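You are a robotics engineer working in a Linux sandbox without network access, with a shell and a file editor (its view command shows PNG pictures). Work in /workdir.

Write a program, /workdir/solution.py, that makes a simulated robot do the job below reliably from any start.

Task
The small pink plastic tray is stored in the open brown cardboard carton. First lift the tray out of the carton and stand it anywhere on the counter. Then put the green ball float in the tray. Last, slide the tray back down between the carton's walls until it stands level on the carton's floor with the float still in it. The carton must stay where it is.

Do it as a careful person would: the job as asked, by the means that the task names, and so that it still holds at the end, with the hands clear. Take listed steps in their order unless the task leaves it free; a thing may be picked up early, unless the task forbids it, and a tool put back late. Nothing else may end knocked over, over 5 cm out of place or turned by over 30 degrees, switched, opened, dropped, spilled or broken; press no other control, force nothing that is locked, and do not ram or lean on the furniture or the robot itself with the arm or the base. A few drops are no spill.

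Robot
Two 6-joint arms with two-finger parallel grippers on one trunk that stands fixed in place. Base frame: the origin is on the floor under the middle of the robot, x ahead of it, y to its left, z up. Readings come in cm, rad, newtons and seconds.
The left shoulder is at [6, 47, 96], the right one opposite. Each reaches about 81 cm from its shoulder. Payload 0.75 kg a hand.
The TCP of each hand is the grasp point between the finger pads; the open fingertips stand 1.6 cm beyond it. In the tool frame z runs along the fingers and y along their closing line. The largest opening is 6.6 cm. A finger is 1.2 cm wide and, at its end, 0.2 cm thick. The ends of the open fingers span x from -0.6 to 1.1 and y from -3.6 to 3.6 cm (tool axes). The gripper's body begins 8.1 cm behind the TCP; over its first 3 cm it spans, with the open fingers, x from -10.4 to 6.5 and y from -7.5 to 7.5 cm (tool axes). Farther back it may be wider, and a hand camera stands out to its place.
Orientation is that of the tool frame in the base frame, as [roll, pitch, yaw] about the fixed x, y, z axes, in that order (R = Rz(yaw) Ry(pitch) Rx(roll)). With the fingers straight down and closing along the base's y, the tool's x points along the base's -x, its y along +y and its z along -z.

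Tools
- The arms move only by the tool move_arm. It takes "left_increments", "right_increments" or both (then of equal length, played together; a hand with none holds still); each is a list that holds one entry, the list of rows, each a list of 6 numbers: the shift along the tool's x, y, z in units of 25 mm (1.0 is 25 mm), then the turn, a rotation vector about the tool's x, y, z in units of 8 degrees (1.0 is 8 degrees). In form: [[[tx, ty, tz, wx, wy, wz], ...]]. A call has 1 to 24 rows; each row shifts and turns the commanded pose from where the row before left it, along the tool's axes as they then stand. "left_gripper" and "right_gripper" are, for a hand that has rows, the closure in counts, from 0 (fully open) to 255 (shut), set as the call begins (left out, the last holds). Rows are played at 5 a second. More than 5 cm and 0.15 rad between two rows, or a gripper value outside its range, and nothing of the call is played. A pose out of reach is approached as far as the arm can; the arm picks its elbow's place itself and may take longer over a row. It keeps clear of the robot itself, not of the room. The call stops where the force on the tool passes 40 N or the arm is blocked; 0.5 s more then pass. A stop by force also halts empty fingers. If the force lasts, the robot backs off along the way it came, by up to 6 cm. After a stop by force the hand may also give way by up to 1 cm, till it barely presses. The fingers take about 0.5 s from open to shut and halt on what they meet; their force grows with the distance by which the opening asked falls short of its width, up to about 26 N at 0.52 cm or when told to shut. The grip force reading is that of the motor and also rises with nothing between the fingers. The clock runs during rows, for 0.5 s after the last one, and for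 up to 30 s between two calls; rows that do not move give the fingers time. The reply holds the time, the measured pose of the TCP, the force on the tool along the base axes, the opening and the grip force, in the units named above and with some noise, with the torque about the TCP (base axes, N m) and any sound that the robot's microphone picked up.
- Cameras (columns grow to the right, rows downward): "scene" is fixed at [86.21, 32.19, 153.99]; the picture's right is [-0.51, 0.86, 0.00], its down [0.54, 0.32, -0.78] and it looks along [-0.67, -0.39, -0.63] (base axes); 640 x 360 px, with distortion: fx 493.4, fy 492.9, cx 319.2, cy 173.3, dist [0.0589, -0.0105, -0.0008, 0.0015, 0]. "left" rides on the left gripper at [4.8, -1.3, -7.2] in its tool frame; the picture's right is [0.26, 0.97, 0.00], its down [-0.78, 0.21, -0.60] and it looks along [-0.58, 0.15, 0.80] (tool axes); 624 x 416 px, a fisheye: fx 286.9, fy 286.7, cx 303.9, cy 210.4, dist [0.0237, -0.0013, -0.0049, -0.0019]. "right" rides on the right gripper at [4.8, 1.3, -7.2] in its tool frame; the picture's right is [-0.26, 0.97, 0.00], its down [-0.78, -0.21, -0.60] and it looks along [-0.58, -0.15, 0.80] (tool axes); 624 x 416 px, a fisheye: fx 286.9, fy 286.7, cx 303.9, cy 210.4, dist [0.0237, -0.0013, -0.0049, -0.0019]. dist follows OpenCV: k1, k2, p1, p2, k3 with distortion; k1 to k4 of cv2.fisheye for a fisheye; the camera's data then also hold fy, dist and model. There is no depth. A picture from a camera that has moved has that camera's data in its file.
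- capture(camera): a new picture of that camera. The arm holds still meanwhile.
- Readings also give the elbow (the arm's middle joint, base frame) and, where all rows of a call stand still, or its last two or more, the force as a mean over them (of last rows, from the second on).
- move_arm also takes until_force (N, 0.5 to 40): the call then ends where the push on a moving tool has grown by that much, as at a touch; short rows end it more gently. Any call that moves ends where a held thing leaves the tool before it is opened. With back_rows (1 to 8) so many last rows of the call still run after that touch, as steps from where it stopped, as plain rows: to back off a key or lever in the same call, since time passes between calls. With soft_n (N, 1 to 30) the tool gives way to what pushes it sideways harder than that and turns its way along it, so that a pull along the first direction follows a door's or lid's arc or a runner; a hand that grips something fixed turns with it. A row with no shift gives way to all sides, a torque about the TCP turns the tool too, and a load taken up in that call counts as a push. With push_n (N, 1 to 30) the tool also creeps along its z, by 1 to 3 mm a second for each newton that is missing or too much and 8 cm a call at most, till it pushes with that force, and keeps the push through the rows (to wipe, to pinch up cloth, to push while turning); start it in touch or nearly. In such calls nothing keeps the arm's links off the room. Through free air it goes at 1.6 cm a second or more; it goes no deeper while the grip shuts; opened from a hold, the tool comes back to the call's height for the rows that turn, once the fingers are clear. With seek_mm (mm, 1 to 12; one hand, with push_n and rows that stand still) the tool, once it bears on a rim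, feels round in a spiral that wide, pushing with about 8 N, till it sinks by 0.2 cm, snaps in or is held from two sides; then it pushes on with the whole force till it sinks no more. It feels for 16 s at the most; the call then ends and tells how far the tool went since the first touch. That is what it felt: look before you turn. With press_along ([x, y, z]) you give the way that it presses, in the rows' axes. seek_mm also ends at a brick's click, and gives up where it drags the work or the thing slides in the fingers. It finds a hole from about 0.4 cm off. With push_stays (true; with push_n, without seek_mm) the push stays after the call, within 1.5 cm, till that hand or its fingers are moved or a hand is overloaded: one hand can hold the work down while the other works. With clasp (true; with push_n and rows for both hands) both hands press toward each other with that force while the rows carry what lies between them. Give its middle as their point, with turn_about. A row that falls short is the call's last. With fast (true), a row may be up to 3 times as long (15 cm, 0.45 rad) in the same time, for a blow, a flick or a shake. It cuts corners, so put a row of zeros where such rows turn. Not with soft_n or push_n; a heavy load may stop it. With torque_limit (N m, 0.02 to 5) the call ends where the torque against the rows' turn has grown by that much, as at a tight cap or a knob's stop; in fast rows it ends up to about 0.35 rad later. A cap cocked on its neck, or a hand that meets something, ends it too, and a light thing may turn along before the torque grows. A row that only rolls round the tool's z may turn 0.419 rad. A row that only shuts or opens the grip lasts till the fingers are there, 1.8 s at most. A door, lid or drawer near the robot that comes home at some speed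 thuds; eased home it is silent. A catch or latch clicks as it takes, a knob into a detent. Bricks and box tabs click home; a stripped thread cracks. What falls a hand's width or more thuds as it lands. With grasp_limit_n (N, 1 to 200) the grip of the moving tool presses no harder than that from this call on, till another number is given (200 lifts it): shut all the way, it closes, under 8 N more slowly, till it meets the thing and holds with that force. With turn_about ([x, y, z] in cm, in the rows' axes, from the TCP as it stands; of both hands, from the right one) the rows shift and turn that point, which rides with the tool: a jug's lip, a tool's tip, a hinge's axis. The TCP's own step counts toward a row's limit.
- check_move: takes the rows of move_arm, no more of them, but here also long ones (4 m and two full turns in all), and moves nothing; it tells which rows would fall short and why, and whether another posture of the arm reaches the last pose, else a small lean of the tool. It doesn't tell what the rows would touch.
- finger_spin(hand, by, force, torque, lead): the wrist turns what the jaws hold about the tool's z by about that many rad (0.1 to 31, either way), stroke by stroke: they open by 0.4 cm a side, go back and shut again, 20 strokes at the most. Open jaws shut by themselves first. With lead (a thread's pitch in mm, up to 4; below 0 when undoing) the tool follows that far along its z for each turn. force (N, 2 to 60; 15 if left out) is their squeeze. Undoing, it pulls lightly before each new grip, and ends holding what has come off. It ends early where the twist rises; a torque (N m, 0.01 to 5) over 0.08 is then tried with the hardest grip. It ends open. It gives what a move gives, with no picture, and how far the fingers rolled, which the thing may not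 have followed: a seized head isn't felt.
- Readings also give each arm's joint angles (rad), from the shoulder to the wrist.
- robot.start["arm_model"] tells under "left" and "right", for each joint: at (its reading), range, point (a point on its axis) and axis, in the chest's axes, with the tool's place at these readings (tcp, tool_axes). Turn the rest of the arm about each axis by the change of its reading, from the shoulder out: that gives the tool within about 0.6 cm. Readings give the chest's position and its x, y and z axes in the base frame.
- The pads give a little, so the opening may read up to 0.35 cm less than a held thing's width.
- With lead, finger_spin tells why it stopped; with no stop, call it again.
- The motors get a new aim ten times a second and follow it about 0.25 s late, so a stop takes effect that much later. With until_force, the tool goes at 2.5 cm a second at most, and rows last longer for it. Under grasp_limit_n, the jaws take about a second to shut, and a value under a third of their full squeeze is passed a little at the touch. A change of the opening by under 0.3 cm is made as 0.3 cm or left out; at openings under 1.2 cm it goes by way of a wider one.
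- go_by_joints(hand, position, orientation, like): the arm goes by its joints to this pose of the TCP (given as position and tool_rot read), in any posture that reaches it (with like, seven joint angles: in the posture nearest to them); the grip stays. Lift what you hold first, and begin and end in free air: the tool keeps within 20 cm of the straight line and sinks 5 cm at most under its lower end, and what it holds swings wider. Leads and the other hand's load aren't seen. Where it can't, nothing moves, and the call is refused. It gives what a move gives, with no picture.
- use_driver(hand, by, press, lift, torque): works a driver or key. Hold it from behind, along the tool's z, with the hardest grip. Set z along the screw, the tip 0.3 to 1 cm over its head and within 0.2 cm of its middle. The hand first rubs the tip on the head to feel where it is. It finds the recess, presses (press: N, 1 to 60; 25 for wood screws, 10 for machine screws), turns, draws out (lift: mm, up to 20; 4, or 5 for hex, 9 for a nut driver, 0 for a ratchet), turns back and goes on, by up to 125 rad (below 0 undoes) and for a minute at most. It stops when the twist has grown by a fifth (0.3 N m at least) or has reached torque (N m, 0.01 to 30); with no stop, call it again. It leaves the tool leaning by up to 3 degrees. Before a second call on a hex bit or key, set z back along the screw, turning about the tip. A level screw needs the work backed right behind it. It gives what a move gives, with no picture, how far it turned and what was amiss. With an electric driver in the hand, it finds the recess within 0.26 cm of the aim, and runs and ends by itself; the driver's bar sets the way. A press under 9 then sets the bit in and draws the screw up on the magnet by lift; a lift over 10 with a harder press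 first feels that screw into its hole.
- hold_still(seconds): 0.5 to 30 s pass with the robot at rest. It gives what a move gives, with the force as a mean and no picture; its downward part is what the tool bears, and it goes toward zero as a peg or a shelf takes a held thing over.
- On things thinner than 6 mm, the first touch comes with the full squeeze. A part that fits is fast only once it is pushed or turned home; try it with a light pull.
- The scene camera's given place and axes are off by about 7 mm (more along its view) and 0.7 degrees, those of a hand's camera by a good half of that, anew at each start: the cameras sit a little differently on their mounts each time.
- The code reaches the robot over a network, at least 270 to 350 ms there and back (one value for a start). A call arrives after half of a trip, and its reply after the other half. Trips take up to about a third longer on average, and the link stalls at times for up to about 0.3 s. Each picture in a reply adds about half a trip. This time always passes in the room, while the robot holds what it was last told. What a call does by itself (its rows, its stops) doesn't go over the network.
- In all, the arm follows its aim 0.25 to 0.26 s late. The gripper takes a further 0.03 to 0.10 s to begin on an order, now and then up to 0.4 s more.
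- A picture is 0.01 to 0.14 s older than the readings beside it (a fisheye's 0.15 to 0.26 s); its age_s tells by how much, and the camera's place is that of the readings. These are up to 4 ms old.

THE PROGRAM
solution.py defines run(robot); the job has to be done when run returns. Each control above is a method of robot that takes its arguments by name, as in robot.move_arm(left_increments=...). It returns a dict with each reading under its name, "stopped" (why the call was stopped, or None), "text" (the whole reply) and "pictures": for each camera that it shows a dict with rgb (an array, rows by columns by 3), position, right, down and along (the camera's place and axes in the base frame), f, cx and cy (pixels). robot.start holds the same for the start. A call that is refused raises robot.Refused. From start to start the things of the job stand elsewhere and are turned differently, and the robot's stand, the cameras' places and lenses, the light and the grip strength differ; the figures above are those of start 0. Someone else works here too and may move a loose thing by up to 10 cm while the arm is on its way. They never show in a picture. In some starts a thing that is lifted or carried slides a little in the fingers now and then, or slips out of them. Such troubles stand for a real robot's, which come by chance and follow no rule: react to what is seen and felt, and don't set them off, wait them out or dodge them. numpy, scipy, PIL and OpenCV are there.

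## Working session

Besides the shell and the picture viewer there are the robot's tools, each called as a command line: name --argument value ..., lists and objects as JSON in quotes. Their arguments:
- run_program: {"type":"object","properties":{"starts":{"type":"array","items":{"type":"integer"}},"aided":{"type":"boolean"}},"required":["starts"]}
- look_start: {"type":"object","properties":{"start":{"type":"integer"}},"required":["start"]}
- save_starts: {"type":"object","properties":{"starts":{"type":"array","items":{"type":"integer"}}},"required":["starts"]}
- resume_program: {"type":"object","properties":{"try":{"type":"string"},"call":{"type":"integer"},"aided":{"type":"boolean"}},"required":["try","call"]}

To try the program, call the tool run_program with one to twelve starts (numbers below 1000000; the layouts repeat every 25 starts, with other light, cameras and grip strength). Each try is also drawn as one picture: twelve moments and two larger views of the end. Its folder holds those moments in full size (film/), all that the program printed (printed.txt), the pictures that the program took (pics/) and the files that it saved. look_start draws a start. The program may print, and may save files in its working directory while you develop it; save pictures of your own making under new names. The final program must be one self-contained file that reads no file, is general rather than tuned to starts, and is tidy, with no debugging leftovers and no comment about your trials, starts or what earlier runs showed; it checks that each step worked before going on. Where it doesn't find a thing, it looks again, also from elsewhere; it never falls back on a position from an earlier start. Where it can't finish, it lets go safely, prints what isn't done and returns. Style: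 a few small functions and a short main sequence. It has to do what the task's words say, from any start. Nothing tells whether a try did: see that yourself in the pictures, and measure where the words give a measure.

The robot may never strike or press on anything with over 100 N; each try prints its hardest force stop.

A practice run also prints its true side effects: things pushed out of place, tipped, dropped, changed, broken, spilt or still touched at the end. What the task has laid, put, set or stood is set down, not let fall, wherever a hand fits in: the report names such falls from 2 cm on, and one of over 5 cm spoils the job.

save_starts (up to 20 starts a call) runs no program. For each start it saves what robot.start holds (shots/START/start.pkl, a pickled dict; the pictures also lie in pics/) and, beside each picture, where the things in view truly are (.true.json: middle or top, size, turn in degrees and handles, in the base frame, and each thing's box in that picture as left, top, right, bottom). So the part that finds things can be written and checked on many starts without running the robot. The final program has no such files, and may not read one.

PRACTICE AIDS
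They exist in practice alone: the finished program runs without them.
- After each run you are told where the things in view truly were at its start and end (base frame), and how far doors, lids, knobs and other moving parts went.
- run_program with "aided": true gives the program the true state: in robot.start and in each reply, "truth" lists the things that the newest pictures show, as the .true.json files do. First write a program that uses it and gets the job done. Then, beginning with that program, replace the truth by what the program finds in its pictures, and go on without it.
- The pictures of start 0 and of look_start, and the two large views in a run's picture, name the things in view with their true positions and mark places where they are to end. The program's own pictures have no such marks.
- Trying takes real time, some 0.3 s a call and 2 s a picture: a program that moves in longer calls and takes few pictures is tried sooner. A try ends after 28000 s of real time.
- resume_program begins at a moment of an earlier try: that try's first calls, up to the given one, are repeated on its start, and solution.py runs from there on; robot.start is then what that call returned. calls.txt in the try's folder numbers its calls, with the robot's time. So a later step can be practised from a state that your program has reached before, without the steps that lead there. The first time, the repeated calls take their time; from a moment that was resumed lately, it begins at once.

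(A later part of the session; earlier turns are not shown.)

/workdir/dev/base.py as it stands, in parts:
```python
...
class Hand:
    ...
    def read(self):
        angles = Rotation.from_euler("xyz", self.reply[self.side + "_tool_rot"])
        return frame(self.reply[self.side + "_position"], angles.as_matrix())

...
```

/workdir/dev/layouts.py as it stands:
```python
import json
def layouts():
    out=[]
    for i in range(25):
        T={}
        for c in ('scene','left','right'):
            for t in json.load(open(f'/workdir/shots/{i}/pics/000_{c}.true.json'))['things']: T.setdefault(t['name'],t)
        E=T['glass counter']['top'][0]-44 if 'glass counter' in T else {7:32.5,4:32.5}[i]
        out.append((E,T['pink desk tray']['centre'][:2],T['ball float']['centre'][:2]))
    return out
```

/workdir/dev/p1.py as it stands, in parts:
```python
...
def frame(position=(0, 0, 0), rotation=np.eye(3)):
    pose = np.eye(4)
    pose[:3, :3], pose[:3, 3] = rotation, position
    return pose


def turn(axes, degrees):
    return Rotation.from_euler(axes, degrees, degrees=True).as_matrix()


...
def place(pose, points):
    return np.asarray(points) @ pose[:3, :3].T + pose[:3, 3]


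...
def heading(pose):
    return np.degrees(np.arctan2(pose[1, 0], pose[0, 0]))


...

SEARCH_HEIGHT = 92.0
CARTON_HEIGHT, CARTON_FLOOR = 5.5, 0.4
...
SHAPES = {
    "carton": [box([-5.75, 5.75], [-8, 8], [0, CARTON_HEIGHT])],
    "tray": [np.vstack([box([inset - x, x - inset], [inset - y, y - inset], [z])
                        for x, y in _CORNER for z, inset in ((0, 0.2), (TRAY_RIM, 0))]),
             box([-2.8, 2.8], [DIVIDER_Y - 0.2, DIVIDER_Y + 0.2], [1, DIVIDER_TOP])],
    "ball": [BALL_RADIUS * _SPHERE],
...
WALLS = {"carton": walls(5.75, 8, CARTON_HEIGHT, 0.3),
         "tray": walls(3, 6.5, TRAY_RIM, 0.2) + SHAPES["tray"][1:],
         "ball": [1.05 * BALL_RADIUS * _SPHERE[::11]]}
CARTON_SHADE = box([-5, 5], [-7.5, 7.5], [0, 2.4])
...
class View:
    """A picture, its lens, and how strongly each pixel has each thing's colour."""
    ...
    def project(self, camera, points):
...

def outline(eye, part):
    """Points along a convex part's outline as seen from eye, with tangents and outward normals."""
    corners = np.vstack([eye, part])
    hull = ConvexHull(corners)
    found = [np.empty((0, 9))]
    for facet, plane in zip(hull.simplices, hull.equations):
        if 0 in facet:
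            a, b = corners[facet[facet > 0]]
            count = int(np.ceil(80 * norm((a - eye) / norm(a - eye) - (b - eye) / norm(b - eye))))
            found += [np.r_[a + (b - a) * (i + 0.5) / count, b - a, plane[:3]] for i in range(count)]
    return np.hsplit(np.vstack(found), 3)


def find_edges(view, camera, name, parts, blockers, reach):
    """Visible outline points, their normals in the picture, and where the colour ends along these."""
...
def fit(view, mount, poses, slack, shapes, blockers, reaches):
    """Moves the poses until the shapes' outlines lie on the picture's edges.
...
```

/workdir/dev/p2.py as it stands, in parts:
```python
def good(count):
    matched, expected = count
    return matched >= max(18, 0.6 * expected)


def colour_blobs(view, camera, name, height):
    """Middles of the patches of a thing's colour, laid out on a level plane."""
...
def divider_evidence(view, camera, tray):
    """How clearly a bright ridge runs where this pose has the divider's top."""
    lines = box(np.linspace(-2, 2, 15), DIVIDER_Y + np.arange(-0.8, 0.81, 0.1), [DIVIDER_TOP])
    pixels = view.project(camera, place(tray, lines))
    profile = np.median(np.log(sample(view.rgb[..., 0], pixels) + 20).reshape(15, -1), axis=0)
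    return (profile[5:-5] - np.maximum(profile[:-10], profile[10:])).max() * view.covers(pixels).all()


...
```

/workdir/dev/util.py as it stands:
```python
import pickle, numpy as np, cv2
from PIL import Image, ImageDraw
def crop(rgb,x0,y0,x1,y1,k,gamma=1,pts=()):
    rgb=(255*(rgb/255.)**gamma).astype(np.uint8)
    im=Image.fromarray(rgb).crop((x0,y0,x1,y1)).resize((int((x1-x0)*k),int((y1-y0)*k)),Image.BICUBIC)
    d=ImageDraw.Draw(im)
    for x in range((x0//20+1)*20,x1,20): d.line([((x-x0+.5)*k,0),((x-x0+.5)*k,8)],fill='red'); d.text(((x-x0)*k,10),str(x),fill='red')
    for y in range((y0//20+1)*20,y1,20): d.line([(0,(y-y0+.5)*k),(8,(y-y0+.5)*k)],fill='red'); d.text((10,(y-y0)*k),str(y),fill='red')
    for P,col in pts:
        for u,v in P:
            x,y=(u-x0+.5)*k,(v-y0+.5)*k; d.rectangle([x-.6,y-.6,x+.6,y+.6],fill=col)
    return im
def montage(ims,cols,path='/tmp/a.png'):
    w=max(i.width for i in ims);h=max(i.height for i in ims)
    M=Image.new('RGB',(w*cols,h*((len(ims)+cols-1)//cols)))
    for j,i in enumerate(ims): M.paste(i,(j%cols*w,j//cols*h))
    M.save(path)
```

```bash
cd /workdir/dev; python -c "
import pickle,numpy as np
np.set_printoptions(precision=2,suppress=True,linewidth=200)
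s=pickle.load(open('../shots/0/start.pkl','rb'))
print({k:(v if k not in('pictures','text') else None) for k,v in s.items()})
from layouts import layouts
for i,l in enumerate(layouts()): print(i,l)
"; python lag.py ../runs/004_start0 left; python lag.py ../runs/004_start0 right; cat search.py; cat geo.py
```

```text
{'stopped': None, 'text': None, 'time': 0.0, 'left_position': [28.49, 21.12, 118.12], 'left_tool_rot': [3.134, -0.005, 3.142], 'left_force': [0.3, 0.7, -0.7], 'left_moment': [-0.06, -0.05, 0.0], 'left_grip_width': 6.59, 'left_grasp_force': 0.0, 'left_joint angles': [0.855, 0.04, 0.0, 1.107, 0.0, 2.004, 0.855], 'left_elbow': [10.69, 41.6, 125.69], 'right_position': [28.08, -7.41, 114.67], 'right_tool_rot': [-3.13, -0.007, -3.141], 'right_force': [-3.1, -3.1, -3.5], 'right_moment': [0.09, -0.05, 0.0], 'right_grip_width': 6.59, 'right_grasp_force': 0.1, 'right_joint angles': [1.063, 0.506, 0.0, 0.531, 0.0, 2.119, 1.061], 'right_elbow': [15.6, -29.81, 119.39], 'chest position': [-0.0, 0.0, 96.01], 'chest axes': [[1.0, 0.0, 0.0], [0.0, 1.0, 0.0], [0.0, 0.0, 1.0]], 'pictures': None, 'arm_model': {'left': {'at': [0.85573, 0.03962, 0.0, 1.10689, 0.00017, 2.00451, 0.85486], 'range': [[-3.05433, 3.05433], [-1.81514, 1.22173], [0.0, 0.0], [0.03491, 3.10669], [-3.05433, 3.05433], [-1.8326, 2.19911], [-3.05433, 3.05433]], 'point': [[6.0, 47.0, -4.8], [6.0, 47.0, 0.0], [6.0, 47.0, 0.0], [10.68, 41.61, 29.74], [22.63, 27.85, 37.97], [28.61, 20.97, 42.09], [28.54, 21.04, 31.61]], 'axis': [[0.0, 0.0, -1.0], [0.755, 0.6557, 0.0], [0.0, 0.0, 0.0], [0.755, 0.6557, 0.0], [-0.5976, 0.6881, -0.4116], [0.7551, 0.6556, -0.0001], [0.0063, -0.0071, 1.0]], 'slides': [False, False, False, False, False, False, False], 'tcp': [28.49, 21.11, 22.11], 'tool_axes': [[-1.0, 0.0001, 0.0055], [0.0002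, 1.0, 0.0071], [-0.0055, 0.0071, -1.0]]}, 'right': {'at': [1.06203, 0.50545, 0.0, 0.53145, 0.0007, 2.11796, 1.06081], 'range': [[-3.05433, 3.05433], [-1.81514, 1.22173], [0.0, 0.0], [0.03491, 3.10669], [-3.05433, 3.05433], [-1.8326, 2.19911], [-3.05433, 3.05433]], 'point': [[6.0, -47.0, -4.81], [6.0, -47.0, 0.0], [6.0, -47.0, 0.0], [15.61, -29.76, 23.36], [24.0, -14.73, 33.54], [28.19, -7.21, 38.63], [28.12, -7.33, 28.16]], 'axis': [[0.0, 0.0, 1.0], [-0.8734, 0.487, 0.0], [0.0, 0.0, 0.0], [-0.8734, 0.487, 0.0], [0.4193, 0.7518, 0.5089], [-0.8736, 0.4867, 0.0006], [-0.0071, -0.0114, -0.9999]], 'slides': [False, False, False, False, False, False, False], 'tcp': [28.06, -7.43, 18.66], 'tool_axes': [[-1.0, -0.0008, 0.0063], [-0.0008, 0.9999, -0.0114], [-0.0063, -0.0114, -0.9999]]}}}
0 (37.5, [45.9, 12.0], [51.5, -6.8])
1 (27.5, [45.9, 7.0], [48.5, -10.7])
2 (32.5, [49.9, 12.0], [56.2, -5.9])
3 (32.5, [50.3, 2.0], [52.1, -13.5])
4 (32.5, [40.1, 12.0], [48.5, -6.7])
5 (37.5, [42.9, 12.0], [48.4, -4.0])
6 (37.5, [45.9, 12.0], [48.1, -4.5])
7 (32.5, [42.1, 12.0], [45.1, -3.1])
8 (37.5, [44.1, 12.0], [53.0, -3.1])
9 (32.5, [37.0, 17.0], [45.0, 1.4])
10 (27.5, [38.9, 7.0], [44.9, -10.6])
11 (37.5, [44.5, 7.0], [49.1, -10.1])
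12 (37.5, [46.9, 7.0], [55.2, -9.3])
13 (32.5, [44.0, 12.0], [49.9, -3.6])
14 (32.5, [36.2, 12.0], [43.5, -3.9])
15 (32.5, [37.2, 12.0], [44.5, -6.6])
16 (32.5, [36.5, 17.0], [44.9, 1.7])
17 (37.5, [48.0, 12.0], [50.2, -3.3])
18 (32.5, [49.5, 12.0], [52.4, -3.4])
19 (37.5, [46.4, 12.0], [53.8, -3.6])
20 (37.5, [41.1, 12.0], [47.7, -4.9])
21 (27.5, [45.9, 12.0], [52.5, -5.1])
22 (37.5, [44.9, 7.0], [48.6, -10.7])
23 (32.5, [38.3, 7.0], [43.2, -11.4])
24 (37.5, [48.8, 12.0], [50.7, -3.8])
1 lagxyz [ 0.24 -0.11 -0.53] dcmd [  2.8  12.1   8.7 -11.7 -31.1   3.1] lag [ 0.   0.4  0.5 -0.3 -0.9 -0.1] F [1.4, 0.2, 6.3]
3 lagxyz [ 0.18 -0.08 -0.33] dcmd [ 0.  0. -0. -0.  0.  0.] lag [-0.1  0.3  0.2  0.1 -0.5 -0.2] F [1.2, -0.9, 5.3]
4 lagxyz [ 0.1  -0.04 -0.51] dcmd [ -6.8   0.8  10.3  -6.4 -14.4   0. ] lag [-0.   0.2  0.7 -0.3 -1.   0.4] F [0.7, -1.9, 6.4]
5 lagxyz [ 0.02 -0.21 -0.2 ] dcmd [ 0.1 -0.2  0.7 -0.2 -0.6  0.4] lag [ 0.2  0.   0.5 -0.2 -1.   0.5] F [3.8, -3.2, 5.3]
6 lagxyz [ 0.03 -0.15  0.16] dcmd [ 0.2 -0.3 -0.1  0.  -0.1  0.2] lag [ 0.2 -0.3  0.3 -0.2 -0.7  0.2] F [1.3, -1.5, 2.2]
7 lagxyz [ 0.05 -0.08  0.54] dcmd [-0.1 -0.3 -0.2  0.   0.2 -0.3] lag [ 0.1 -0.6  0.1 -0.2 -0.5  0.2] F [3.6, -4.2, 2.1]
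9 lagxyz [ 0.3  -0.05 -0.5 ] dcmd [-1.1  1.8  2.4 -0.5 -5.1  0.6] lag [-0.2  0.7  0.1 -0.1 -0.8  0.3] F [0.5, -2.0, 5.7]
10 lagxyz [ 0.27 -0.14 -0.48] dcmd [-0.3  1.3 -0.   0.1 -0.3  0.1] lag [-0.2  0.9 -0.5  0.1 -0.2 -0. ] F [0.5, -1.4, 6.1]
12 lagxyz [ 0.33 -0.24 -0.1 ] dcmd [-0.3  1.8 -0.1 -0.5 -1.3  0.5] lag [ 0.   0.6 -0.6 -0.5 -0.4  0.7] F [-8.7, 6.9, -0.1]
13 lagxyz [ 0.24 -0.12 -0.39] dcmd [-0.3  1.2  0.3 -0.9 -2.1  0.9] lag [-0.   0.7 -0.2 -0.4 -0.5  0.5] F [-1.3, 0.0, 4.8]
14 lagxyz [ 0.17 -0.11 -0.5 ] dcmd [-0.1 -0.   0.5  0.2 -0.3 -0.3] lag [-0.   0.6 -0.  -0.1 -0.6  0.1] F [1.0, -3.4, 5.8]
16 lagxyz [ 0.16 -0.1  -0.43] dcmd [ 0. -0.  0.  0.  0.  0.] lag [-0.   0.6 -0.  -0.2 -0.5  0.2] F [-3.6, 1.8, 4.8]
18 lagxyz [ 0.23 -0.18  0.73] dcmd [ 0.  -1.  -2.4  0.6  3.2 -1.3] lag [-0.  -0.5 -0.5 -0.1 -0.1 -0.2] F [-6.8, 7.2, -6.0]
19 lagxyz [ 0.22 -0.2   1.62] dcmd [-0.  -1.  -0.5  0.1  0.4 -0.3] lag [-0.  -1.5 -0.6 -0.1 -0.2  0.2] F [0.0, 1.6, -7.0]
20 lagxyz [ 0.19 -0.18  1.88] dcmd [ 0.  -1.   0.  -0.  -0.1  0.4] lag [ 0.1 -1.8 -0.5 -0.2 -0.4  0.1] F [3.8, -1.9, -6.2]
22 lagxyz [0.03 0.08 1.91] dcmd [ 1.3 -0.7 -8.4 -1.8 10.1 -2.6] lag [ 0.2 -1.9 -0.4 -0.6 -0.2  0.4] F [1.2, 0.2, -7.5]
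24 lagxyz [-0.1   0.21  0.88] dcmd [-27.  -21.5  29.    8.4 -15.2 -26. ] lag [-0.3 -1.6  0.6 -0.  -0.9 -0.1] F [13.9, -5.9, 3.3]
25 lagxyz [-0.01  0.19  0.72] dcmd [ 0.2  0.3  0.6 -0.9 -0.2  0.2] lag [-0.1 -1.2  0.5 -0.7 -0.8  0.1] F [12.3, -4.7, 3.9]
27 lagxyz [ 0.22  0.05 -0.39] dcmd [ 0.2  3.1  6.7 -2.4 -9.   3.2] lag [-0.   0.7  0.1 -0.7 -0.7  0.3] F [-0.5, 0.9, 5.2]
28 lagxyz [ 0.21 -0.01 -0.31] dcmd [ 0.1  1.7 -0.3  0.1  0.2  0.3] lag [ 0.   0.6 -0.2 -0.2 -0.2  0.3] F [-2.1, 0.1, 4.1]
30 lagxyz [ 0.04  0.13 -0.69] dcmd [-0.3  1.6  2.8  0.8 -4.4 -1.7] lag [-0.2  0.8  0.4 -0.1 -0.7 -0.4] F [1.6, -0.6, 7.0]
31 lagxyz [-0.01  0.2  -0.74] dcmd [-0.2  0.1  0.6  0.1 -0.5 -0.7] lag [-0.3  0.9  0.3 -0.1 -0.3 -1. ] F [1.1, -1.5, 7.2]
33 lagxyz [ 0.1   0.16 -0.43] dcmd [ 0. -0.  0.  0.  0.  0.] lag [-0.1  0.6  0.1 -0.5 -0.3  0.2] F [-0.9, -0.9, 4.7]
35 lagxyz [ 0.34 -0.02  1.34] dcmd [  0.1  -4.7 -10.5   2.8  14.8  -4.4] lag [ 0.  -0.9 -1.1 -0.4  0.2  0.1] F [1.1, -1.3, -8.1]
36 lagxyz [0.03 0.13 0.85] dcmd [-21.  -16.2  52.1   2.8 -62.3 -66.8] lag [ 0.1 -1.   0.2  0.2 -0.9 -0.2] F [12.7, 11.3, 4.4]
39 lagxyz [ 0.4   0.44 -0.03] dcmd [ 0.5  7.4 -5.7 -1.  -8.2  0.8] lag [ 0.1  0.7 -0.7 -0.4 -1.   0.1] F [-10.9, -11.4, -3.1]
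40 lagxyz [ 0.32  0.4  -0.02] dcmd [ 0.1  1.6 -0.8 -0.5 -0.1  0.1] lag [ 0.2  0.6 -0.6 -0.5 -0.7  0.4] F [-13.3, -11.5, -4.1]
42 lagxyz [ 0.23  0.25 -0.  ] dcmd [ 0.3  5.8 -2.4 -0.4 -3.7  0.7] lag [ 0.2  0.2 -0.1 -0.6 -1.   0.6] F [-3.8, -3.6, 2.9]
43 lagxyz [0.13 0.14 0.32] dcmd [-0.  -0.5  0.9 -0.1 -0.5  0.2] lag [ 0.2 -0.3  0.1 -0.7 -0.8  0.8] F [8.0, 6.9, 4.9]
44 lagxyz [0.07 0.02 0.69] dcmd [ 0.  -0.5  0.3 -0.1  0.1  0.2] lag [ 0.  -0.8  0.3 -0.1 -0.7 -0.1] F [10.7, 7.9, 1.4]
45 lagxyz [ 0.19 -0.07  1.3 ] dcmd [-0.2 -0.5  0.2  0.6  0.1 -0.7] lag [-0.2 -1.2  0.2  0.1 -0.7 -0.1] F [14.4, 13.2, 1.6]
47 lagxyz [ 0.52  0.27 -0.09] dcmd [-0.2  4.3 -3.1  0.5 -1.7 -0.3] lag [-0.1  0.7 -0.4 -0.4 -1.4  0.4] F [-13.9, -10.9, -1.7]
48 lagxyz [ 0.4   0.4  -0.09] dcmd [ 0.2  1.9 -0.7 -0.6 -0.6  0.7] lag [ 0.1  0.6 -0.7 -0.3 -1.   0.3] F [-13.9, -12.4, -0.1]
50 lagxyz [ 0.22  0.16 -0.21] dcmd [-0.  0. -0.  0.  0. -0.] lag [-0.   0.5 -0.2 -0.2 -0.7  0.1] F [-3.7, -2.4, 0.7]
52 lagxyz [0.32 0.26 1.71] dcmd [ 0.  -1.3 -3.6 -0.1  4.9  0.1] lag [ 0.  -0.9 -1.  -0.3 -0.2  0.2] F [-4.7, -4.1, -6.4]
53 lagxyz [0.3  0.23 2.35] dcmd [ 0.  -1.4 -0.7 -0.   0.4  0.1] lag [ 0.  -1.7 -0.6 -0.4 -0.8  0.4] F [4.4, 4.7, -4.6]
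54 lagxyz [0.26 0.19 2.27] dcmd [ 0.  -0.7  0.2 -0.1 -0.4  0.1] lag [ 0.  -1.7 -0.4 -0.4 -1.   0.5] F [8.1, 7.9, -2.8]
56 lagxyz [ 0.13 -0.12  1.14] dcmd [-10.4 -18.3  29.5   9.2 -10.4 -15.2] lag [-0.1 -1.3  0.4 -0.1 -0.9  0.3] F [15.0, 8.8, 1.3]
57 lagxyz [ 0.02 -0.12  0.55] dcmd [-0.2  0.4  0.2 -0.5  0.5  0.2] lag [ 0.  -0.8  0.3 -0.7 -0.4  0.3] F [10.6, 6.3, 0.8]
58 lagxyz [0.13 0.08 0.17] dcmd [ 0.2  0.6 -0.1 -0.5  0.5  0. ] lag [ 0.2 -0.2  0.2 -0.7 -0.9  0.3] F [-3.2, -2.0, -2.5]
59 lagxyz [ 0.22  0.25 -0.25] dcmd [ 0.2  0.6  0.   0.  -0.6 -0. ] lag [ 0.3  0.3  0.2 -0.7 -1.4  0.3] F [-0.8, -1.3, 2.3]
61 lagxyz [ 0.22  0.07 -0.7 ] dcmd [-0.4  0.9  0.7  2.6 -1.3 -2.6] lag [-0.   0.9  0.1  0.  -1.   0.1] F [0.1, 2.2, 4.2]
62 lagxyz [ 0.19  0.07 -0.5 ] dcmd [-0.3  0.5 -0.1  0.6  0.7 -0.1] lag [ 0.   0.7 -0.   0.  -0.6  0.4] F [-3.4, -0.9, 1.2]
64 lagxyz [ 0.23  0.05 -0.4 ] dcmd [-0. -0.  0.  0.  0. -0.] lag [ 0.1  0.6 -0.  -0.7 -0.9  0.7] F [-4.3, -0.6, 1.7]
71 lagxyz [-0.04 -0.01  1.8 ] dcmd [  0.1  -3.6 -10.7  -2.7  14.    3.9] lag [ 0.3 -1.9 -0.  -0.8 -0.6  0.9] F [0.4, -0.4, -8.6]
import numpy as np,sys
from layouts import layouts
from scipy.spatial.transform import Rotation as Rot
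def orient(az,tilt): return (Rot.from_euler('z',az,degrees=True)*Rot.from_euler('y',180-tilt,degrees=True)).as_matrix()
SL,SR=np.array([6,47,96.]),np.array([6,-47,96.])
H=np.array([[6.5,y,-8.1] for y in(-3,0,3)]+[[4.8,0,-7]]+[[x,y,-8.1] for x in(-3.5,3.5) for y in(-7.5,-4,0,4,7.5)]+[[x*w,y*t,z] for z,w,t in((1.6,.8,1),(-1,1.2,1.7),(-4,2,2.8)) for x in(-1,1) for y in (-1,1)])
def boxd(P,c,h): 
    d=np.abs(P-c)-h; return np.linalg.norm(np.maximum(d,0),axis=-1)+np.minimum(d.max(-1),0)
def reach(S,p,R): return 60.58-np.linalg.norm(p-20*R[:,2]-S,axis=-1)
RR={(a,t):orient(a,t) for a in range(-100,101,10) for t in range(0,51,5)}
for ballfirst in (0,1):
  print('ball first',ballfirst)
  for i,(E,c,b) in enumerate(layouts()):
    c=np.array(c);b=np.array(b); best=(-99,)
    X,Y=np.meshgrid(np.arange(E+3,E+23,1.),np.arange(c[1]-25,c[1]+25,1.)); P=np.stack([X.ravel(),Y.ravel()],1)
    C3=np.r_[c,94.75];h3=np.array([5.75,8,2.75])
    for yaw in range(-100,61,10):
        u=np.array([np.cos(np.radians(yaw)),np.sin(np.radians(yaw))]);v=np.array([-u[1],u[0]])
        F=P[:,None]+np.array([a*u+bb*v for a in(-3,0,3) for bb in np.linspace(-6.5,6.5,9)])
        ok=(F[...,0].min(1)>E+1.5)&(F[...,0].max(1)<E+26)&(boxd(F,c,h3[:2]).min(1)>2)
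        if not ballfirst: ok&=np.linalg.norm(F-b,axis=-1).min(1)>2.1+2
        Q=P[ok]
        if not len(Q): continue
        g=np.c_[Q+4.5*v,np.full(len(Q),95.5)]; t=np.c_[Q-2.5*v,np.full(len(Q),94.8)]
        ml=np.full(len(Q),-99.);tl=np.zeros(len(Q))
        for th in range(0,41,5):
            R=RR[yaw,th]
            m=np.minimum(reach(SL,g+[0,0,6.7],R),reach(SL,np.r_[c+[0,4.5],102.2],RR[0,th]))
            m[boxd(g[:,None]+H@R.T,C3,h3).min(1)<1]=-99
            tl[m>ml]=th; ml=np.maximum(m,ml)
        mr=np.full(len(Q),-99.);tr=np.zeros((len(Q),2))
        for a in range(0,101,10):
          if abs((a-yaw+90)%180-90)>45: continue
          for th in range(0,51,5):
            R=RR[a,th]; m=reach(SR,t+[0,0,3.5],R); m[boxd(t[:,None]+H@R.T,C3,h3).min(1)<1]=-99
            tr[m>mr]=(a,th); mr=np.maximum(m,mr)
        s=np.minimum(ml,mr);k=s.argmax()
        if s[k]>best[0]: best=(round(s[k],1),Q[k],yaw,tl[k],tr[k],round(ml[k],1),round(mr[k],1))
    print(i,E,c,b,*best)
import numpy as np
from scipy.spatial.transform import Rotation as Rot
def distort(pic,xy):
    k=pic['dist']; r2=(xy**2).sum(-1,keepdims=True); x,y=xy[...,:1],xy[...,1:]
    return xy*(1+r2*(k[0]+r2*(k[1]+r2*k[4])))+np.concatenate([2*k[2]*x*y+k[3]*(r2+2*x*x),k[2]*(r2+2*y*y)+2*k[3]*x*y],-1)
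def project(pic,P):
    if pic['model']=='fisheye':
        r=np.linalg.norm(P[...,:2],axis=-1,keepdims=True)+1e-9; t=np.arctan2(r,P[...,2:])
        xy=P[...,:2]/r*t*np.polyval([*pic['dist'][::-1],1],t*t)
    else: xy=distort(pic,P[...,:2]/P[...,2:])
    return xy*[pic['f'],pic['fy']]+[pic['cx'],pic['cy']]
def rays(pic,uv):
    xy=(np.asarray(uv,float)-[pic['cx'],pic['cy']])/[pic['f'],pic['fy']]
    if pic['model']=='fisheye':
        r=np.linalg.norm(xy,axis=-1,keepdims=True)+1e-9; t=r
        for _ in range(6): t=r/np.polyval([*pic['dist'][::-1],1],t*t)
        return np.concatenate([xy/r*np.sin(t),np.cos(t)],-1)
    u=xy
    for _ in range(6): u=u+xy-distort(pic,u)
    d=np.concatenate([u,np.ones_like(u[...,:1])],-1); return d/np.linalg.norm(d,axis=-1,keepdims=True)
def frame(p,R):
    T=np.eye(4);T[:3,:3]=R;T[:3,3]=p;return T
def camT(pic): return frame(pic['position'],Rot.from_matrix(np.c_[pic['right'],pic['down'],pic['along']]).as_matrix())
def toolT(s,h): return frame(s[h+'_position'],Rot.from_euler('xyz',s[h+'_tool_rot']).as_matrix())
inv=np.linalg.inv
def tf(T,P): return np.asarray(P)@T[:3,:3].T+T[:3,3]
def gn(res,v,nrob,it=4):
    for _ in range(it):
        r=res(v); J=np.array([(res(v+1e-5*e)-r)/1e-5 for e in np.eye(len(v))]).T
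        w=np.ones(len(r)); w[:nrob]=1/(1+(r[:nrob]/2)**2)
        H=J.T@(J*w[:,None]); v=v-np.linalg.solve(H,J.T@(w*r))
    return v,H
```

View /workdir/runs/004_start0/film.png

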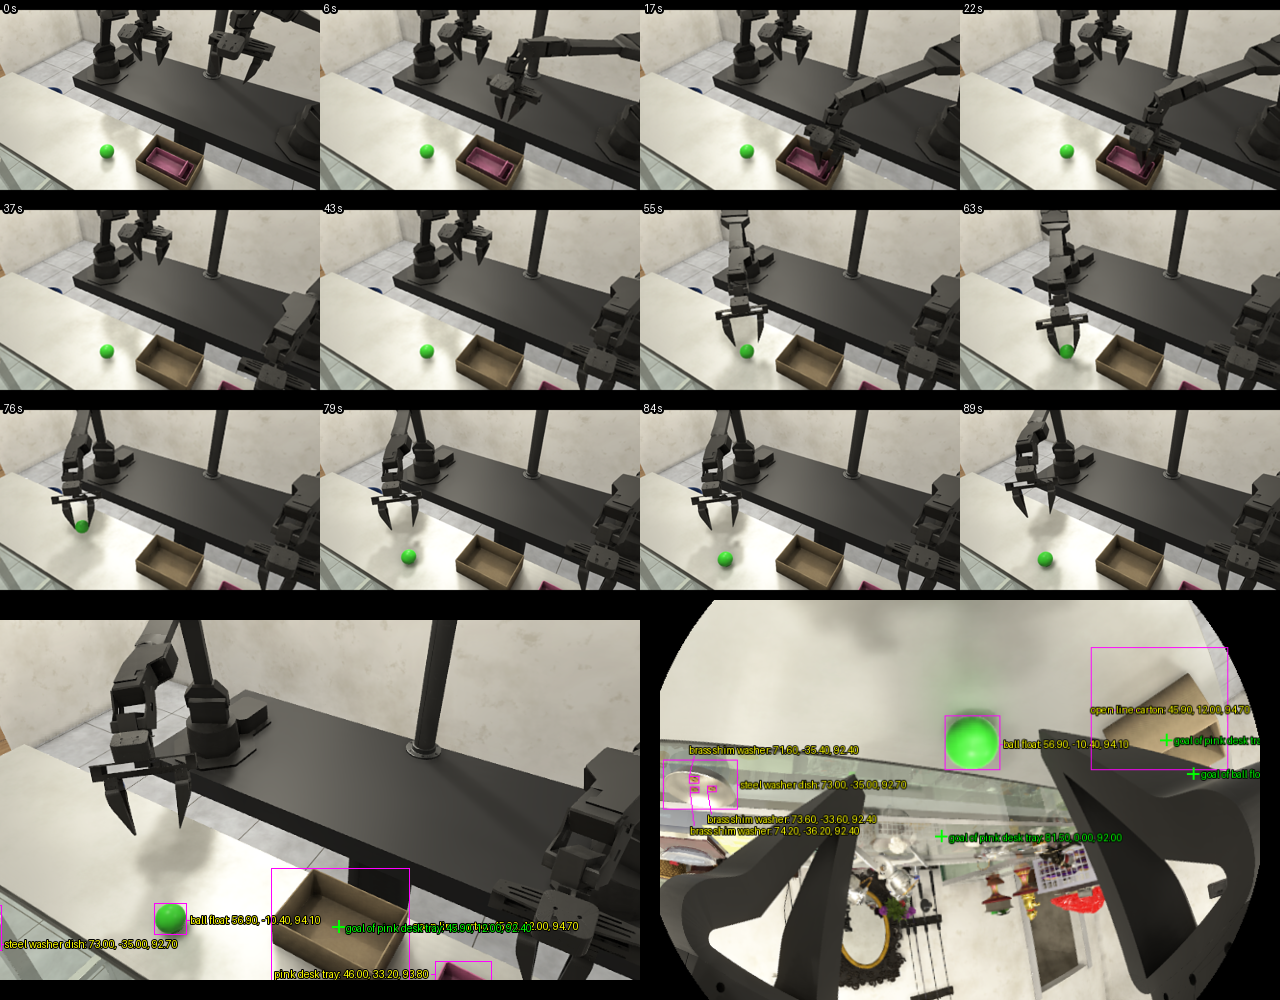

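```bash
cd /workdir/dev; time python search.py; python - <<'E'
import pickle
from PIL import Image
from util import montage
ims=[Image.fromarray(pickle.load(open(f'../shots/{i}/start.pkl','rb'))['pictures']['scene']['rgb']) for i in (18,4,9,11,20,25)]
montage(ims,2)
E
```

```text
ball first 0
0 37.5 [45.9 12. ] [51.5 -6.8] 4.2 [43.5 -5. ] -10 40.0 [30. 50.] 4.2 18.0
1 27.5 [45.9  7. ] [ 48.5 -10.7] 11.0 [33.5  3. ] 10 40.0 [50. 50.] 11.0 17.7
2 32.5 [49.9 12. ] [56.2 -5.9] 12.0 [38.5  6. ] 10 40.0 [50. 50.] 12.0 13.0
3 32.5 [50.3  2. ] [ 52.1 -13.5] 5.0 [38.5  5. ] -10 40.0 [30. 50.] 5.0 12.2
4 32.5 [40.1 12. ] [48.5 -6.7] 6.3 [38.5 -5. ] -10 40.0 [30. 50.] 6.3 20.6
5 37.5 [42.9 12. ] [48.4 -4. ] 1.8 [55.5  7. ] 10 30.0 [50. 50.] 1.8 2.1
6 37.5 [45.9 12. ] [48.1 -4.5] -0.1 [57.5  5. ] 0 30.0 [40. 50.] -0.1 2.4
7 32.5 [42.1 12. ] [45.1 -3.1] 5.2 [37.5 -5. ] 0 40.0 [40. 50.] 5.2 21.9
8 37.5 [44.1 12. ] [53.  -3.1] 4.2 [43.5 -5. ] -10 40.0 [30. 50.] 4.2 18.0
9 32.5 [37. 17.] [45.   1.4] 9.4 [37.5  0. ] 0 40.0 [40. 50.] 9.4 17.9
10 27.5 [38.9  7. ] [ 44.9 -10.6] 4.4 [ 35.5 -11. ] -30 40.0 [10. 50.] 4.4 23.5
11 37.5 [44.5  7. ] [ 49.1 -10.1] -0.0 [56.5  4. ] 0 30.0 [40. 40.] -0.0 0.7
12 37.5 [46.9  7. ] [55.2 -9.3] 0.1 [ 43.5 -10. ] -10 40.0 [30. 50.] 0.1 21.6
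13 32.5 [44. 12.] [49.9 -3.6] 6.3 [38.5 -5. ] -10 40.0 [30. 50.] 6.3 20.6
14 32.5 [36.2 12. ] [43.5 -3.9] 6.2 [48.5  7. ] 10 30.0 [50. 50.] 6.2 6.6
15 32.5 [37.2 12. ] [44.5 -6.6] 5.7 [48.5  5. ] 0 30.0 [40. 50.] 5.7 8.2
16 32.5 [36.5 17. ] [44.9  1.7] 9.4 [37.5  0. ] 0 40.0 [40. 50.] 9.4 17.9
17 37.5 [48. 12.] [50.2 -3.3] 3.3 [42.5 -5. ] 0 40.0 [40. 50.] 3.3 19.1
18 32.5 [49.5 12. ] [52.4 -3.4] 12.3 [37.5  4. ] 0 40.0 [40. 50.] 12.3 14.6
19 37.5 [46.4 12. ] [53.8 -3.6] 4.2 [43.5 -5. ] -10 40.0 [30. 50.] 4.2 18.0
20 37.5 [41.1 12. ] [47.7 -4.9] 3.1 [53.5  7. ] 10 30.0 [50. 50.] 3.1 3.4
21 27.5 [45.9 12. ] [52.5 -5.1] 14.5 [33.5  3. ] -10 40.0 [30. 50.] 14.5 15.7
22 37.5 [44.9  7. ] [ 48.6 -10.7] -0.7 [56.5  3. ] 0 30.0 [40. 35.] -0.7 -0.2
23 32.5 [38.3  7. ] [ 43.2 -11.4] 3.8 [50.5  4. ] 0 30.0 [40. 40.] 3.8 4.6
24 37.5 [48.8 12. ] [50.7 -3.8] 3.3 [42.5 -5. ] 0 40.0 [40. 50.] 3.3 19.1
ball first 1
0 37.5 [45.9 12. ] [51.5 -6.8] 4.2 [43.5 -5. ] -10 40.0 [30. 50.] 4.2 18.0
1 27.5 [45.9  7. ] [ 48.5 -10.7] 11.0 [33.5  3. ] 10 40.0 [50. 50.] 11.0 17.7
2 32.5 [49.9 12. ] [56.2 -5.9] 12.0 [38.5  6. ] 10 40.0 [50. 50.] 12.0 13.0
3 32.5 [50.3  2. ] [ 52.1 -13.5] 5.0 [38.5  5. ] -10 40.0 [30. 50.] 5.0 12.2
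4 32.5 [40.1 12. ] [48.5 -6.7] 6.3 [38.5 -5. ] -10 40.0 [30. 50.] 6.3 20.6
5 37.5 [42.9 12. ] [48.4 -4. ] 4.2 [43.5 -5. ] -10 40.0 [30. 50.] 4.2 18.0
6 37.5 [45.9 12. ] [48.1 -4.5] 4.2 [43.5 -5. ] -10 40.0 [30. 50.] 4.2 18.0
7 32.5 [42.1 12. ] [45.1 -3.1] 6.3 [38.5 -5. ] -10 40.0 [30. 50.] 6.3 20.6
8 37.5 [44.1 12. ] [53.  -3.1] 4.2 [43.5 -5. ] -10 40.0 [30. 50.] 4.2 18.0
9 32.5 [37. 17.] [45.   1.4] 10.4 [38.5  0. ] -10 40.0 [30. 50.] 10.4 16.5
10 27.5 [38.9  7. ] [ 44.9 -10.6] 4.4 [ 35.5 -11. ] -30 40.0 [10. 50.] 4.4 23.5
11 37.5 [44.5  7. ] [ 49.1 -10.1] 0.1 [ 43.5 -10. ] -10 40.0 [30. 50.] 0.1 21.6
12 37.5 [46.9  7. ] [55.2 -9.3] 0.1 [ 43.5 -10. ] -10 40.0 [30. 50.] 0.1 21.6
13 32.5 [44. 12.] [49.9 -3.6] 6.4 [40.5 -6. ] -30 40.0 [10. 50.] 6.4 17.4
14 32.5 [36.2 12. ] [43.5 -3.9] 6.5 [48.5  2. ] -50 40.0 [90. 50.] 6.5 6.7
15 32.5 [37.2 12. ] [44.5 -6.6] 6.3 [38.5 -5. ] -10 40.0 [30. 50.] 6.3 20.6
16 32.5 [36.5 17. ] [44.9  1.7] 9.6 [38.5 -1. ] -10 40.0 [30. 50.] 9.6 17.3
17 37.5 [48. 12.] [50.2 -3.3] 4.2 [43.5 -5. ] -10 40.0 [30. 50.] 4.2 18.0
18 32.5 [49.5 12. ] [52.4 -3.4] 12.3 [37.5  4. ] 0 40.0 [40. 50.] 12.3 14.6
19 37.5 [46.4 12. ] [53.8 -3.6] 4.2 [43.5 -5. ] -10 40.0 [30. 50.] 4.2 18.0
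20 37.5 [41.1 12. ] [47.7 -4.9] 3.4 [43.5 -6. ] -10 40.0 [30. 50.] 3.4 18.8
21 27.5 [45.9 12. ] [52.5 -5.1] 14.5 [33.5  3. ] -10 40.0 [30. 50.] 14.5 15.7
22 37.5 [44.9  7. ] [ 48.6 -10.7] 0.1 [ 43.5 -10. ] -10 40.0 [30. 50.] 0.1 21.6
23 32.5 [38.3  7. ] [ 43.2 -11.4] 3.8 [50.5  4. ] 0 30.0 [40. 40.] 3.8 4.6
24 37.5 [48.8 12. ] [50.7 -3.8] 4.2 [43.5 -5. ] -10 40.0 [30. 50.] 4.2 18.0
real	0m27.622s
user	0m27.059s
sys	0m0.752s
```

View /tmp/a.png

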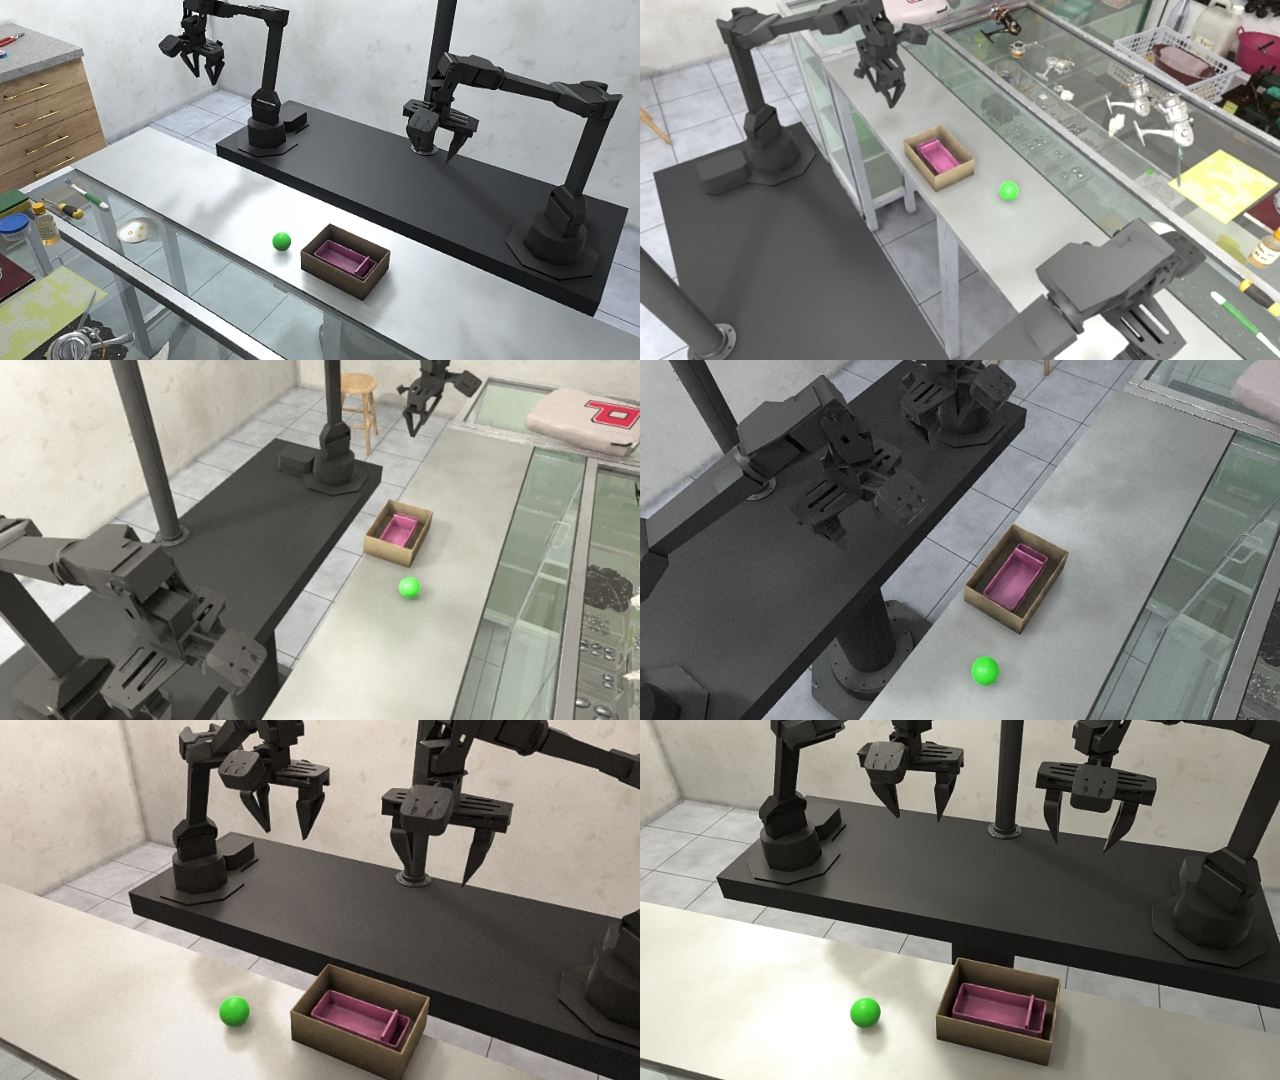

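```bash
cd /workdir/dev; python - <<'E'
s=open('p1.py').read()
s=s.replace("def outline(eye, part):","def outline(eye, part, per_radian):").replace("np.ceil(80 * norm(","np.ceil(per_radian * norm(").replace("outline(eye, part)\n","outline(eye, part, view.lens[\"f\"] / 3)\n").replace("SEARCH_HEIGHT","COUNTER")
open('p1.py','w').write(s)
E
cat > t_scene.py <<'E'
import sys,pickle,json,time
exec(open('p1.py').read()); COLOUR_SHARE={"carton":.1,"tray":.15,"ball":.25}; exec(open('p2.py').read())
from layouts import layouts
from util import *
np.set_printoptions(precision=2,suppress=True,linewidth=200)
LY=layouts(); ims=[]; ALL=[]
for i in range(30):
    s=pickle.load(open(f'../shots/{i}/start.pkl','rb')); v=View(s['pictures']['scene']); E,c,b=LY[i%25]; P={'rig':v.pose}; out=[]; t=time.time(); pts=[]
    for name,h in(('carton',2.75),('tray',2.5),('ball',2.1)):
        R=[]
        B=colour_blobs(v,v.pose,name,92+h)
        def blockers(n,now): return [place(now[o],w) for o in now if o not in(n,'rig') for w in WALLS[o]]+([place(now['carton'],CARTON_SHADE)] if n=='tray' else [])
        for m in B:
            for yaw in ((0,) if name=='ball' else (20,65,110,155)):
                sl={'carton':[2,2,0,0,0,.3],'tray':[2,2,.1,.01,.01,.3],'ball':[2,2,.1,0,0,0]}[name]
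                p,seen=fit(v,np.eye(4),{**P,name:frame(m-[0,0,h*(name!='ball')],turn('z',yaw))},{name:sl},{name:SHAPES[name]},blockers,(16,12,8,5,3,3))
                R.append((good(seen[name]),seen[name],p[name]))
        R.sort(key=lambda r:r[:2],reverse=True); p=R[0][2]; P[name]=p
        a,ac,ed,st=find_edges(v,v.pose,name,[place(p,q) for q in SHAPES[name]],blockers(name,P),3)
        pts+=[(v.project(v.pose,a),'blue'),(ed[st],'yellow')]
        out.append(f"{name} nb{len(B)} ok{sum(r[0] for r in R)} {R[0][1]} {(p[:3,3]-[*(b if name=='ball' else c),{'carton':92,'tray':92.4,'ball':94.1}[name]]).round(1)} {(heading(p)+90)%180-90:.1f}")
    T=P['tray']; T=T if abs(heading(T))<90 else T@frame([0,0,0],turn('z',180))
    print(i,*out,'div %.2f %.2f'%(divider_evidence(v,v.pose,T),divider_evidence(v,v.pose,T@frame([0,0,0],turn('z',180)))),round(time.time()-t,1))
    u=v.project(v.pose,[P['carton'][:3,3]+[0,0,3]])[0].astype(int); ims.append(crop(s['pictures']['scene']['rgb'],u[0]-70,u[1]-55,u[0]+70,u[1]+55,3.5,.7,pts)); ALL.append(P)
montage([ims[i] for i in (18,4,9,19,25,27,0,11,20)],3); pickle.dump(ALL,open('scenefits.pkl','wb'))
E
python t_scene.py
```

```text
0 carton nb1 ok0 (61, 109) [1.8 1.2 0. ] -1.5 tray nb1 ok2 (44, 44) [ 1.6  0.8 -0.4] -0.7 ball nb1 ok1 (52, 52) [ 1.5  1.  -0. ] 0.0 div 0.44 -0.12 0.3
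1 carton nb3 ok0 (54, 124) [0.1 0.1 0. ] -0.6 tray nb1 ok2 (39, 40) [-0.2 -0.2 -0.4] -0.6 ball nb2 ok1 (53, 53) [-0.5  0.2 -0. ] 0.0 div 0.32 -0.13 0.4
2 carton nb1 ok0 (64, 114) [ 2.5 -0.3  0. ] -1.0 tray nb1 ok2 (45, 46) [ 1.8 -0.2 -0.4] 0.1 ball nb2 ok1 (49, 49) [ 1.8  0.1 -0. ] 0.0 div 0.34 -0.00 0.3
3 carton nb1 ok2 (84, 123) [2.1 0.4 0. ] -0.4 tray nb1 ok2 (50, 50) [ 1.7  0.4 -0.4] -0.4 ball nb1 ok1 (56, 56) [1.7 0.5 0. ] 0.0 div 0.40 -0.02 0.4
4 carton nb3 ok2 (75, 75) [-0.2 -1.2  0. ] -0.9 tray nb1 ok2 (23, 23) [-0.1 -1.1 -0.4] -0.5 ball nb2 ok1 (54, 54) [-0.3 -1.3  0. ] 0.0 div 0.13 0.01 0.5
5 carton nb1 ok2 (66, 102) [-0.2  0.8  0. ] -0.5 tray nb1 ok2 (37, 37) [-0.7  0.8 -0.4] -0.3 ball nb1 ok1 (54, 54) [-0.8  0.7 -0. ] 0.0 div 0.28 -0.02 0.3
6 carton nb1 ok2 (91, 112) [-1.6  0.6  0. ] -0.6 tray nb1 ok2 (39, 39) [-1.9  0.8 -0.4] -0.4 ball nb1 ok1 (57, 57) [-1.7  0.4  0. ] 0.0 div 0.29 0.00 0.3
7 carton nb1 ok2 (74, 103) [0.9 0.2 0. ] 0.8 tray nb1 ok2 (35, 35) [ 0.4  0.5 -0.4] 0.9 ball nb1 ok1 (57, 57) [0.8 0.2 0. ] 0.0 div 0.29 -0.00 0.3
8 carton nb2 ok0 (57, 105) [-0.7 -1.3  0. ] -0.1 tray nb1 ok2 (32, 32) [-1.  -1.2 -0.4] -0.2 ball nb1 ok1 (49, 49) [-0.8 -1.3  0. ] 0.0 div 0.27 0.02 0.3
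9 carton nb1 ok2 (52, 75) [-0.7 -1.6  0. ] 3.1 tray nb1 ok2 (23, 23) [-0.9 -1.7 -0.4] 0.8 ball nb1 ok1 (53, 53) [-0.8 -1.3  0. ] 0.0 div 0.10 -0.00 0.3
10 carton nb5 ok0 (57, 114) [0.5 1.4 0. ] 1.1 tray nb1 ok2 (30, 33) [ 0.6  1.1 -0.4] 0.2 ball nb2 ok1 (41, 48) [ 0.4  1.6 -0. ] 0.0 div 0.16 -0.06 0.5
11 carton nb1 ok2 (103, 107) [ 1.1 -0.8  0. ] -0.7 tray nb1 ok2 (34, 34) [ 1.  -0.5 -0.4] -0.8 ball nb1 ok1 (55, 55) [ 1.  -1.1  0. ] 0.0 div 0.30 0.00 0.3
12 carton nb1 ok2 (70, 100) [-1.2  0.4  0. ] 0.0 tray nb1 ok2 (34, 34) [-1.4  0.5 -0.4] 0.5 ball nb1 ok1 (60, 60) [-1.1  0.3  0. ] 0.0 div 0.36 0.01 0.3
13 carton nb2 ok2 (79, 79) [-1.   0.7  0. ] -0.0 tray nb1 ok2 (32, 32) [-1.   1.1 -0.4] -0.3 ball nb1 ok1 (51, 51) [-1.   0.6  0. ] 0.0 div 0.18 0.00 0.3
14 carton nb1 ok0 (54, 128) [1.9 0.3 0. ] 0.8 tray nb1 ok2 (41, 42) [ 1.3  0.  -0.4] 0.1 ball nb1 ok1 (51, 51) [ 1.3  0.2 -0. ] 0.0 div 0.65 -0.11 0.3
15 carton nb2 ok2 (68, 89) [-0.3 -1.8  0. ] 1.8 tray nb1 ok2 (26, 26) [-0.5 -1.6 -0.4] 0.2 ball nb1 ok1 (52, 52) [-0.2 -1.6 -0. ] 0.0 div 0.20 -0.02 0.4
16 carton nb1 ok2 (79, 81) [ 1.2 -0.9  0. ] 0.6 tray nb1 ok2 (27, 27) [ 1.  -0.6 -0.4] -0.3 ball nb1 ok1 (54, 54) [ 1.  -0.7  0. ] 0.0 div 0.17 -0.01 0.3
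17 carton nb1 ok2 (72, 97) [-0.8  0.4  0. ] 0.9 tray nb1 ok2 (31, 31) [-1.5  0.8 -0.4] 0.8 ball nb1 ok1 (49, 49) [-0.9  0.4  0. ] 0.0 div 0.26 0.01 0.3
18 carton nb3 ok0 (22, 73) [ 39.4 -45.3   0. ] 2.0 tray nb1 ok0 (30, 66) [-2.6 -1.7 -0.4] -0.1 ball nb3 ok2 (54, 54) [-0.5 -0.8 -0. ] 0.0 div -0.01 0.02 0.4
19 carton nb2 ok2 (84, 107) [0.9 1.5 0. ] -0.5 tray nb1 ok2 (45, 45) [ 0.5  1.5 -0.4] -0.6 ball nb2 ok1 (56, 56) [0.5 1.4 0. ] 0.0 div 0.22 0.00 0.4
20 carton nb1 ok2 (74, 120) [1.  0.8 0. ] 1.2 tray nb1 ok2 (43, 43) [ 0.6  0.5 -0.4] -0.1 ball nb1 ok1 (53, 53) [ 0.7  0.7 -0. ] 0.0 div 0.57 -0.07 0.3
21 carton nb2 ok2 (74, 114) [-0.7 -0.2  0. ] 0.3 tray nb1 ok2 (48, 48) [-1.1 -0.3 -0.4] 0.1 ball nb2 ok1 (57, 57) [-1.  -0.2 -0. ] 0.0 div 0.56 -0.07 0.4
22 carton nb1 ok2 (81, 110) [-0.2  0.3  0. ] 0.6 tray nb1 ok2 (38, 38) [-0.7  0.5 -0.4] 0.5 ball nb1 ok1 (56, 56) [-0.2  0.   0. ] 0.0 div 0.32 -0.01 0.3
23 carton nb1 ok0 (48, 105) [ 0.4 -0.6  0. ] -0.1 tray nb1 ok2 (34, 34) [ 0.1 -0.9 -0.4] -0.4 ball nb1 ok1 (56, 56) [-0.1 -0.4 -0. ] 0.0 div 0.29 0.02 0.3
24 carton nb1 ok0 (69, 120) [ 1.2 -0.2  0. ] -0.3 tray nb1 ok2 (41, 41) [ 0.8 -0.1 -0.4] -0.1 ball nb1 ok1 (53, 53) [ 0.9 -0.1  0. ] 0.0 div 0.34 0.00 0.3
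25 carton nb1 ok2 (89, 127) [-0.2 -0.4  0. ] -0.5 tray nb1 ok2 (53, 53) [-0.5 -0.5 -0.4] 0.2 ball nb1 ok1 (54, 54) [-0.1 -0.6  0. ] 0.0 div 0.55 -0.01 0.3
26 carton nb2 ok2 (69, 104) [-0.  -1.2  0. ] 0.6 tray nb1 ok2 (32, 32) [-0.2 -1.2 -0.4] -0.5 ball nb1 ok1 (53, 53) [-0.3 -1.   0. ] 0.0 div 0.25 -0.01 0.3
27 carton nb1 ok2 (86, 124) [ 0.  -0.8  0. ] 0.8 tray nb1 ok2 (50, 52) [-0.2 -0.8 -0.4] 0.5 ball nb1 ok1 (54, 54) [ 0.2 -0.9  0. ] 0.0 div 0.49 -0.04 0.3
28 carton nb1 ok2 (97, 106) [ 0.4 -0.5  0. ] 0.3 tray nb1 ok2 (35, 35) [ 0.3 -0.3 -0.4] -0.1 ball nb1 ok1 (58, 58) [ 0.4 -0.7  0. ] 0.0 div 0.36 0.00 0.3
29 carton nb1 ok2 (66, 103) [ 1.9 -1.   0. ] 0.7 tray nb1 ok2 (35, 35) [ 1.5 -0.9 -0.4] 1.3 ball nb1 ok1 (57, 57) [ 1.8 -0.7  0. ] 0.0 div 0.26 -0.02 0.3
```

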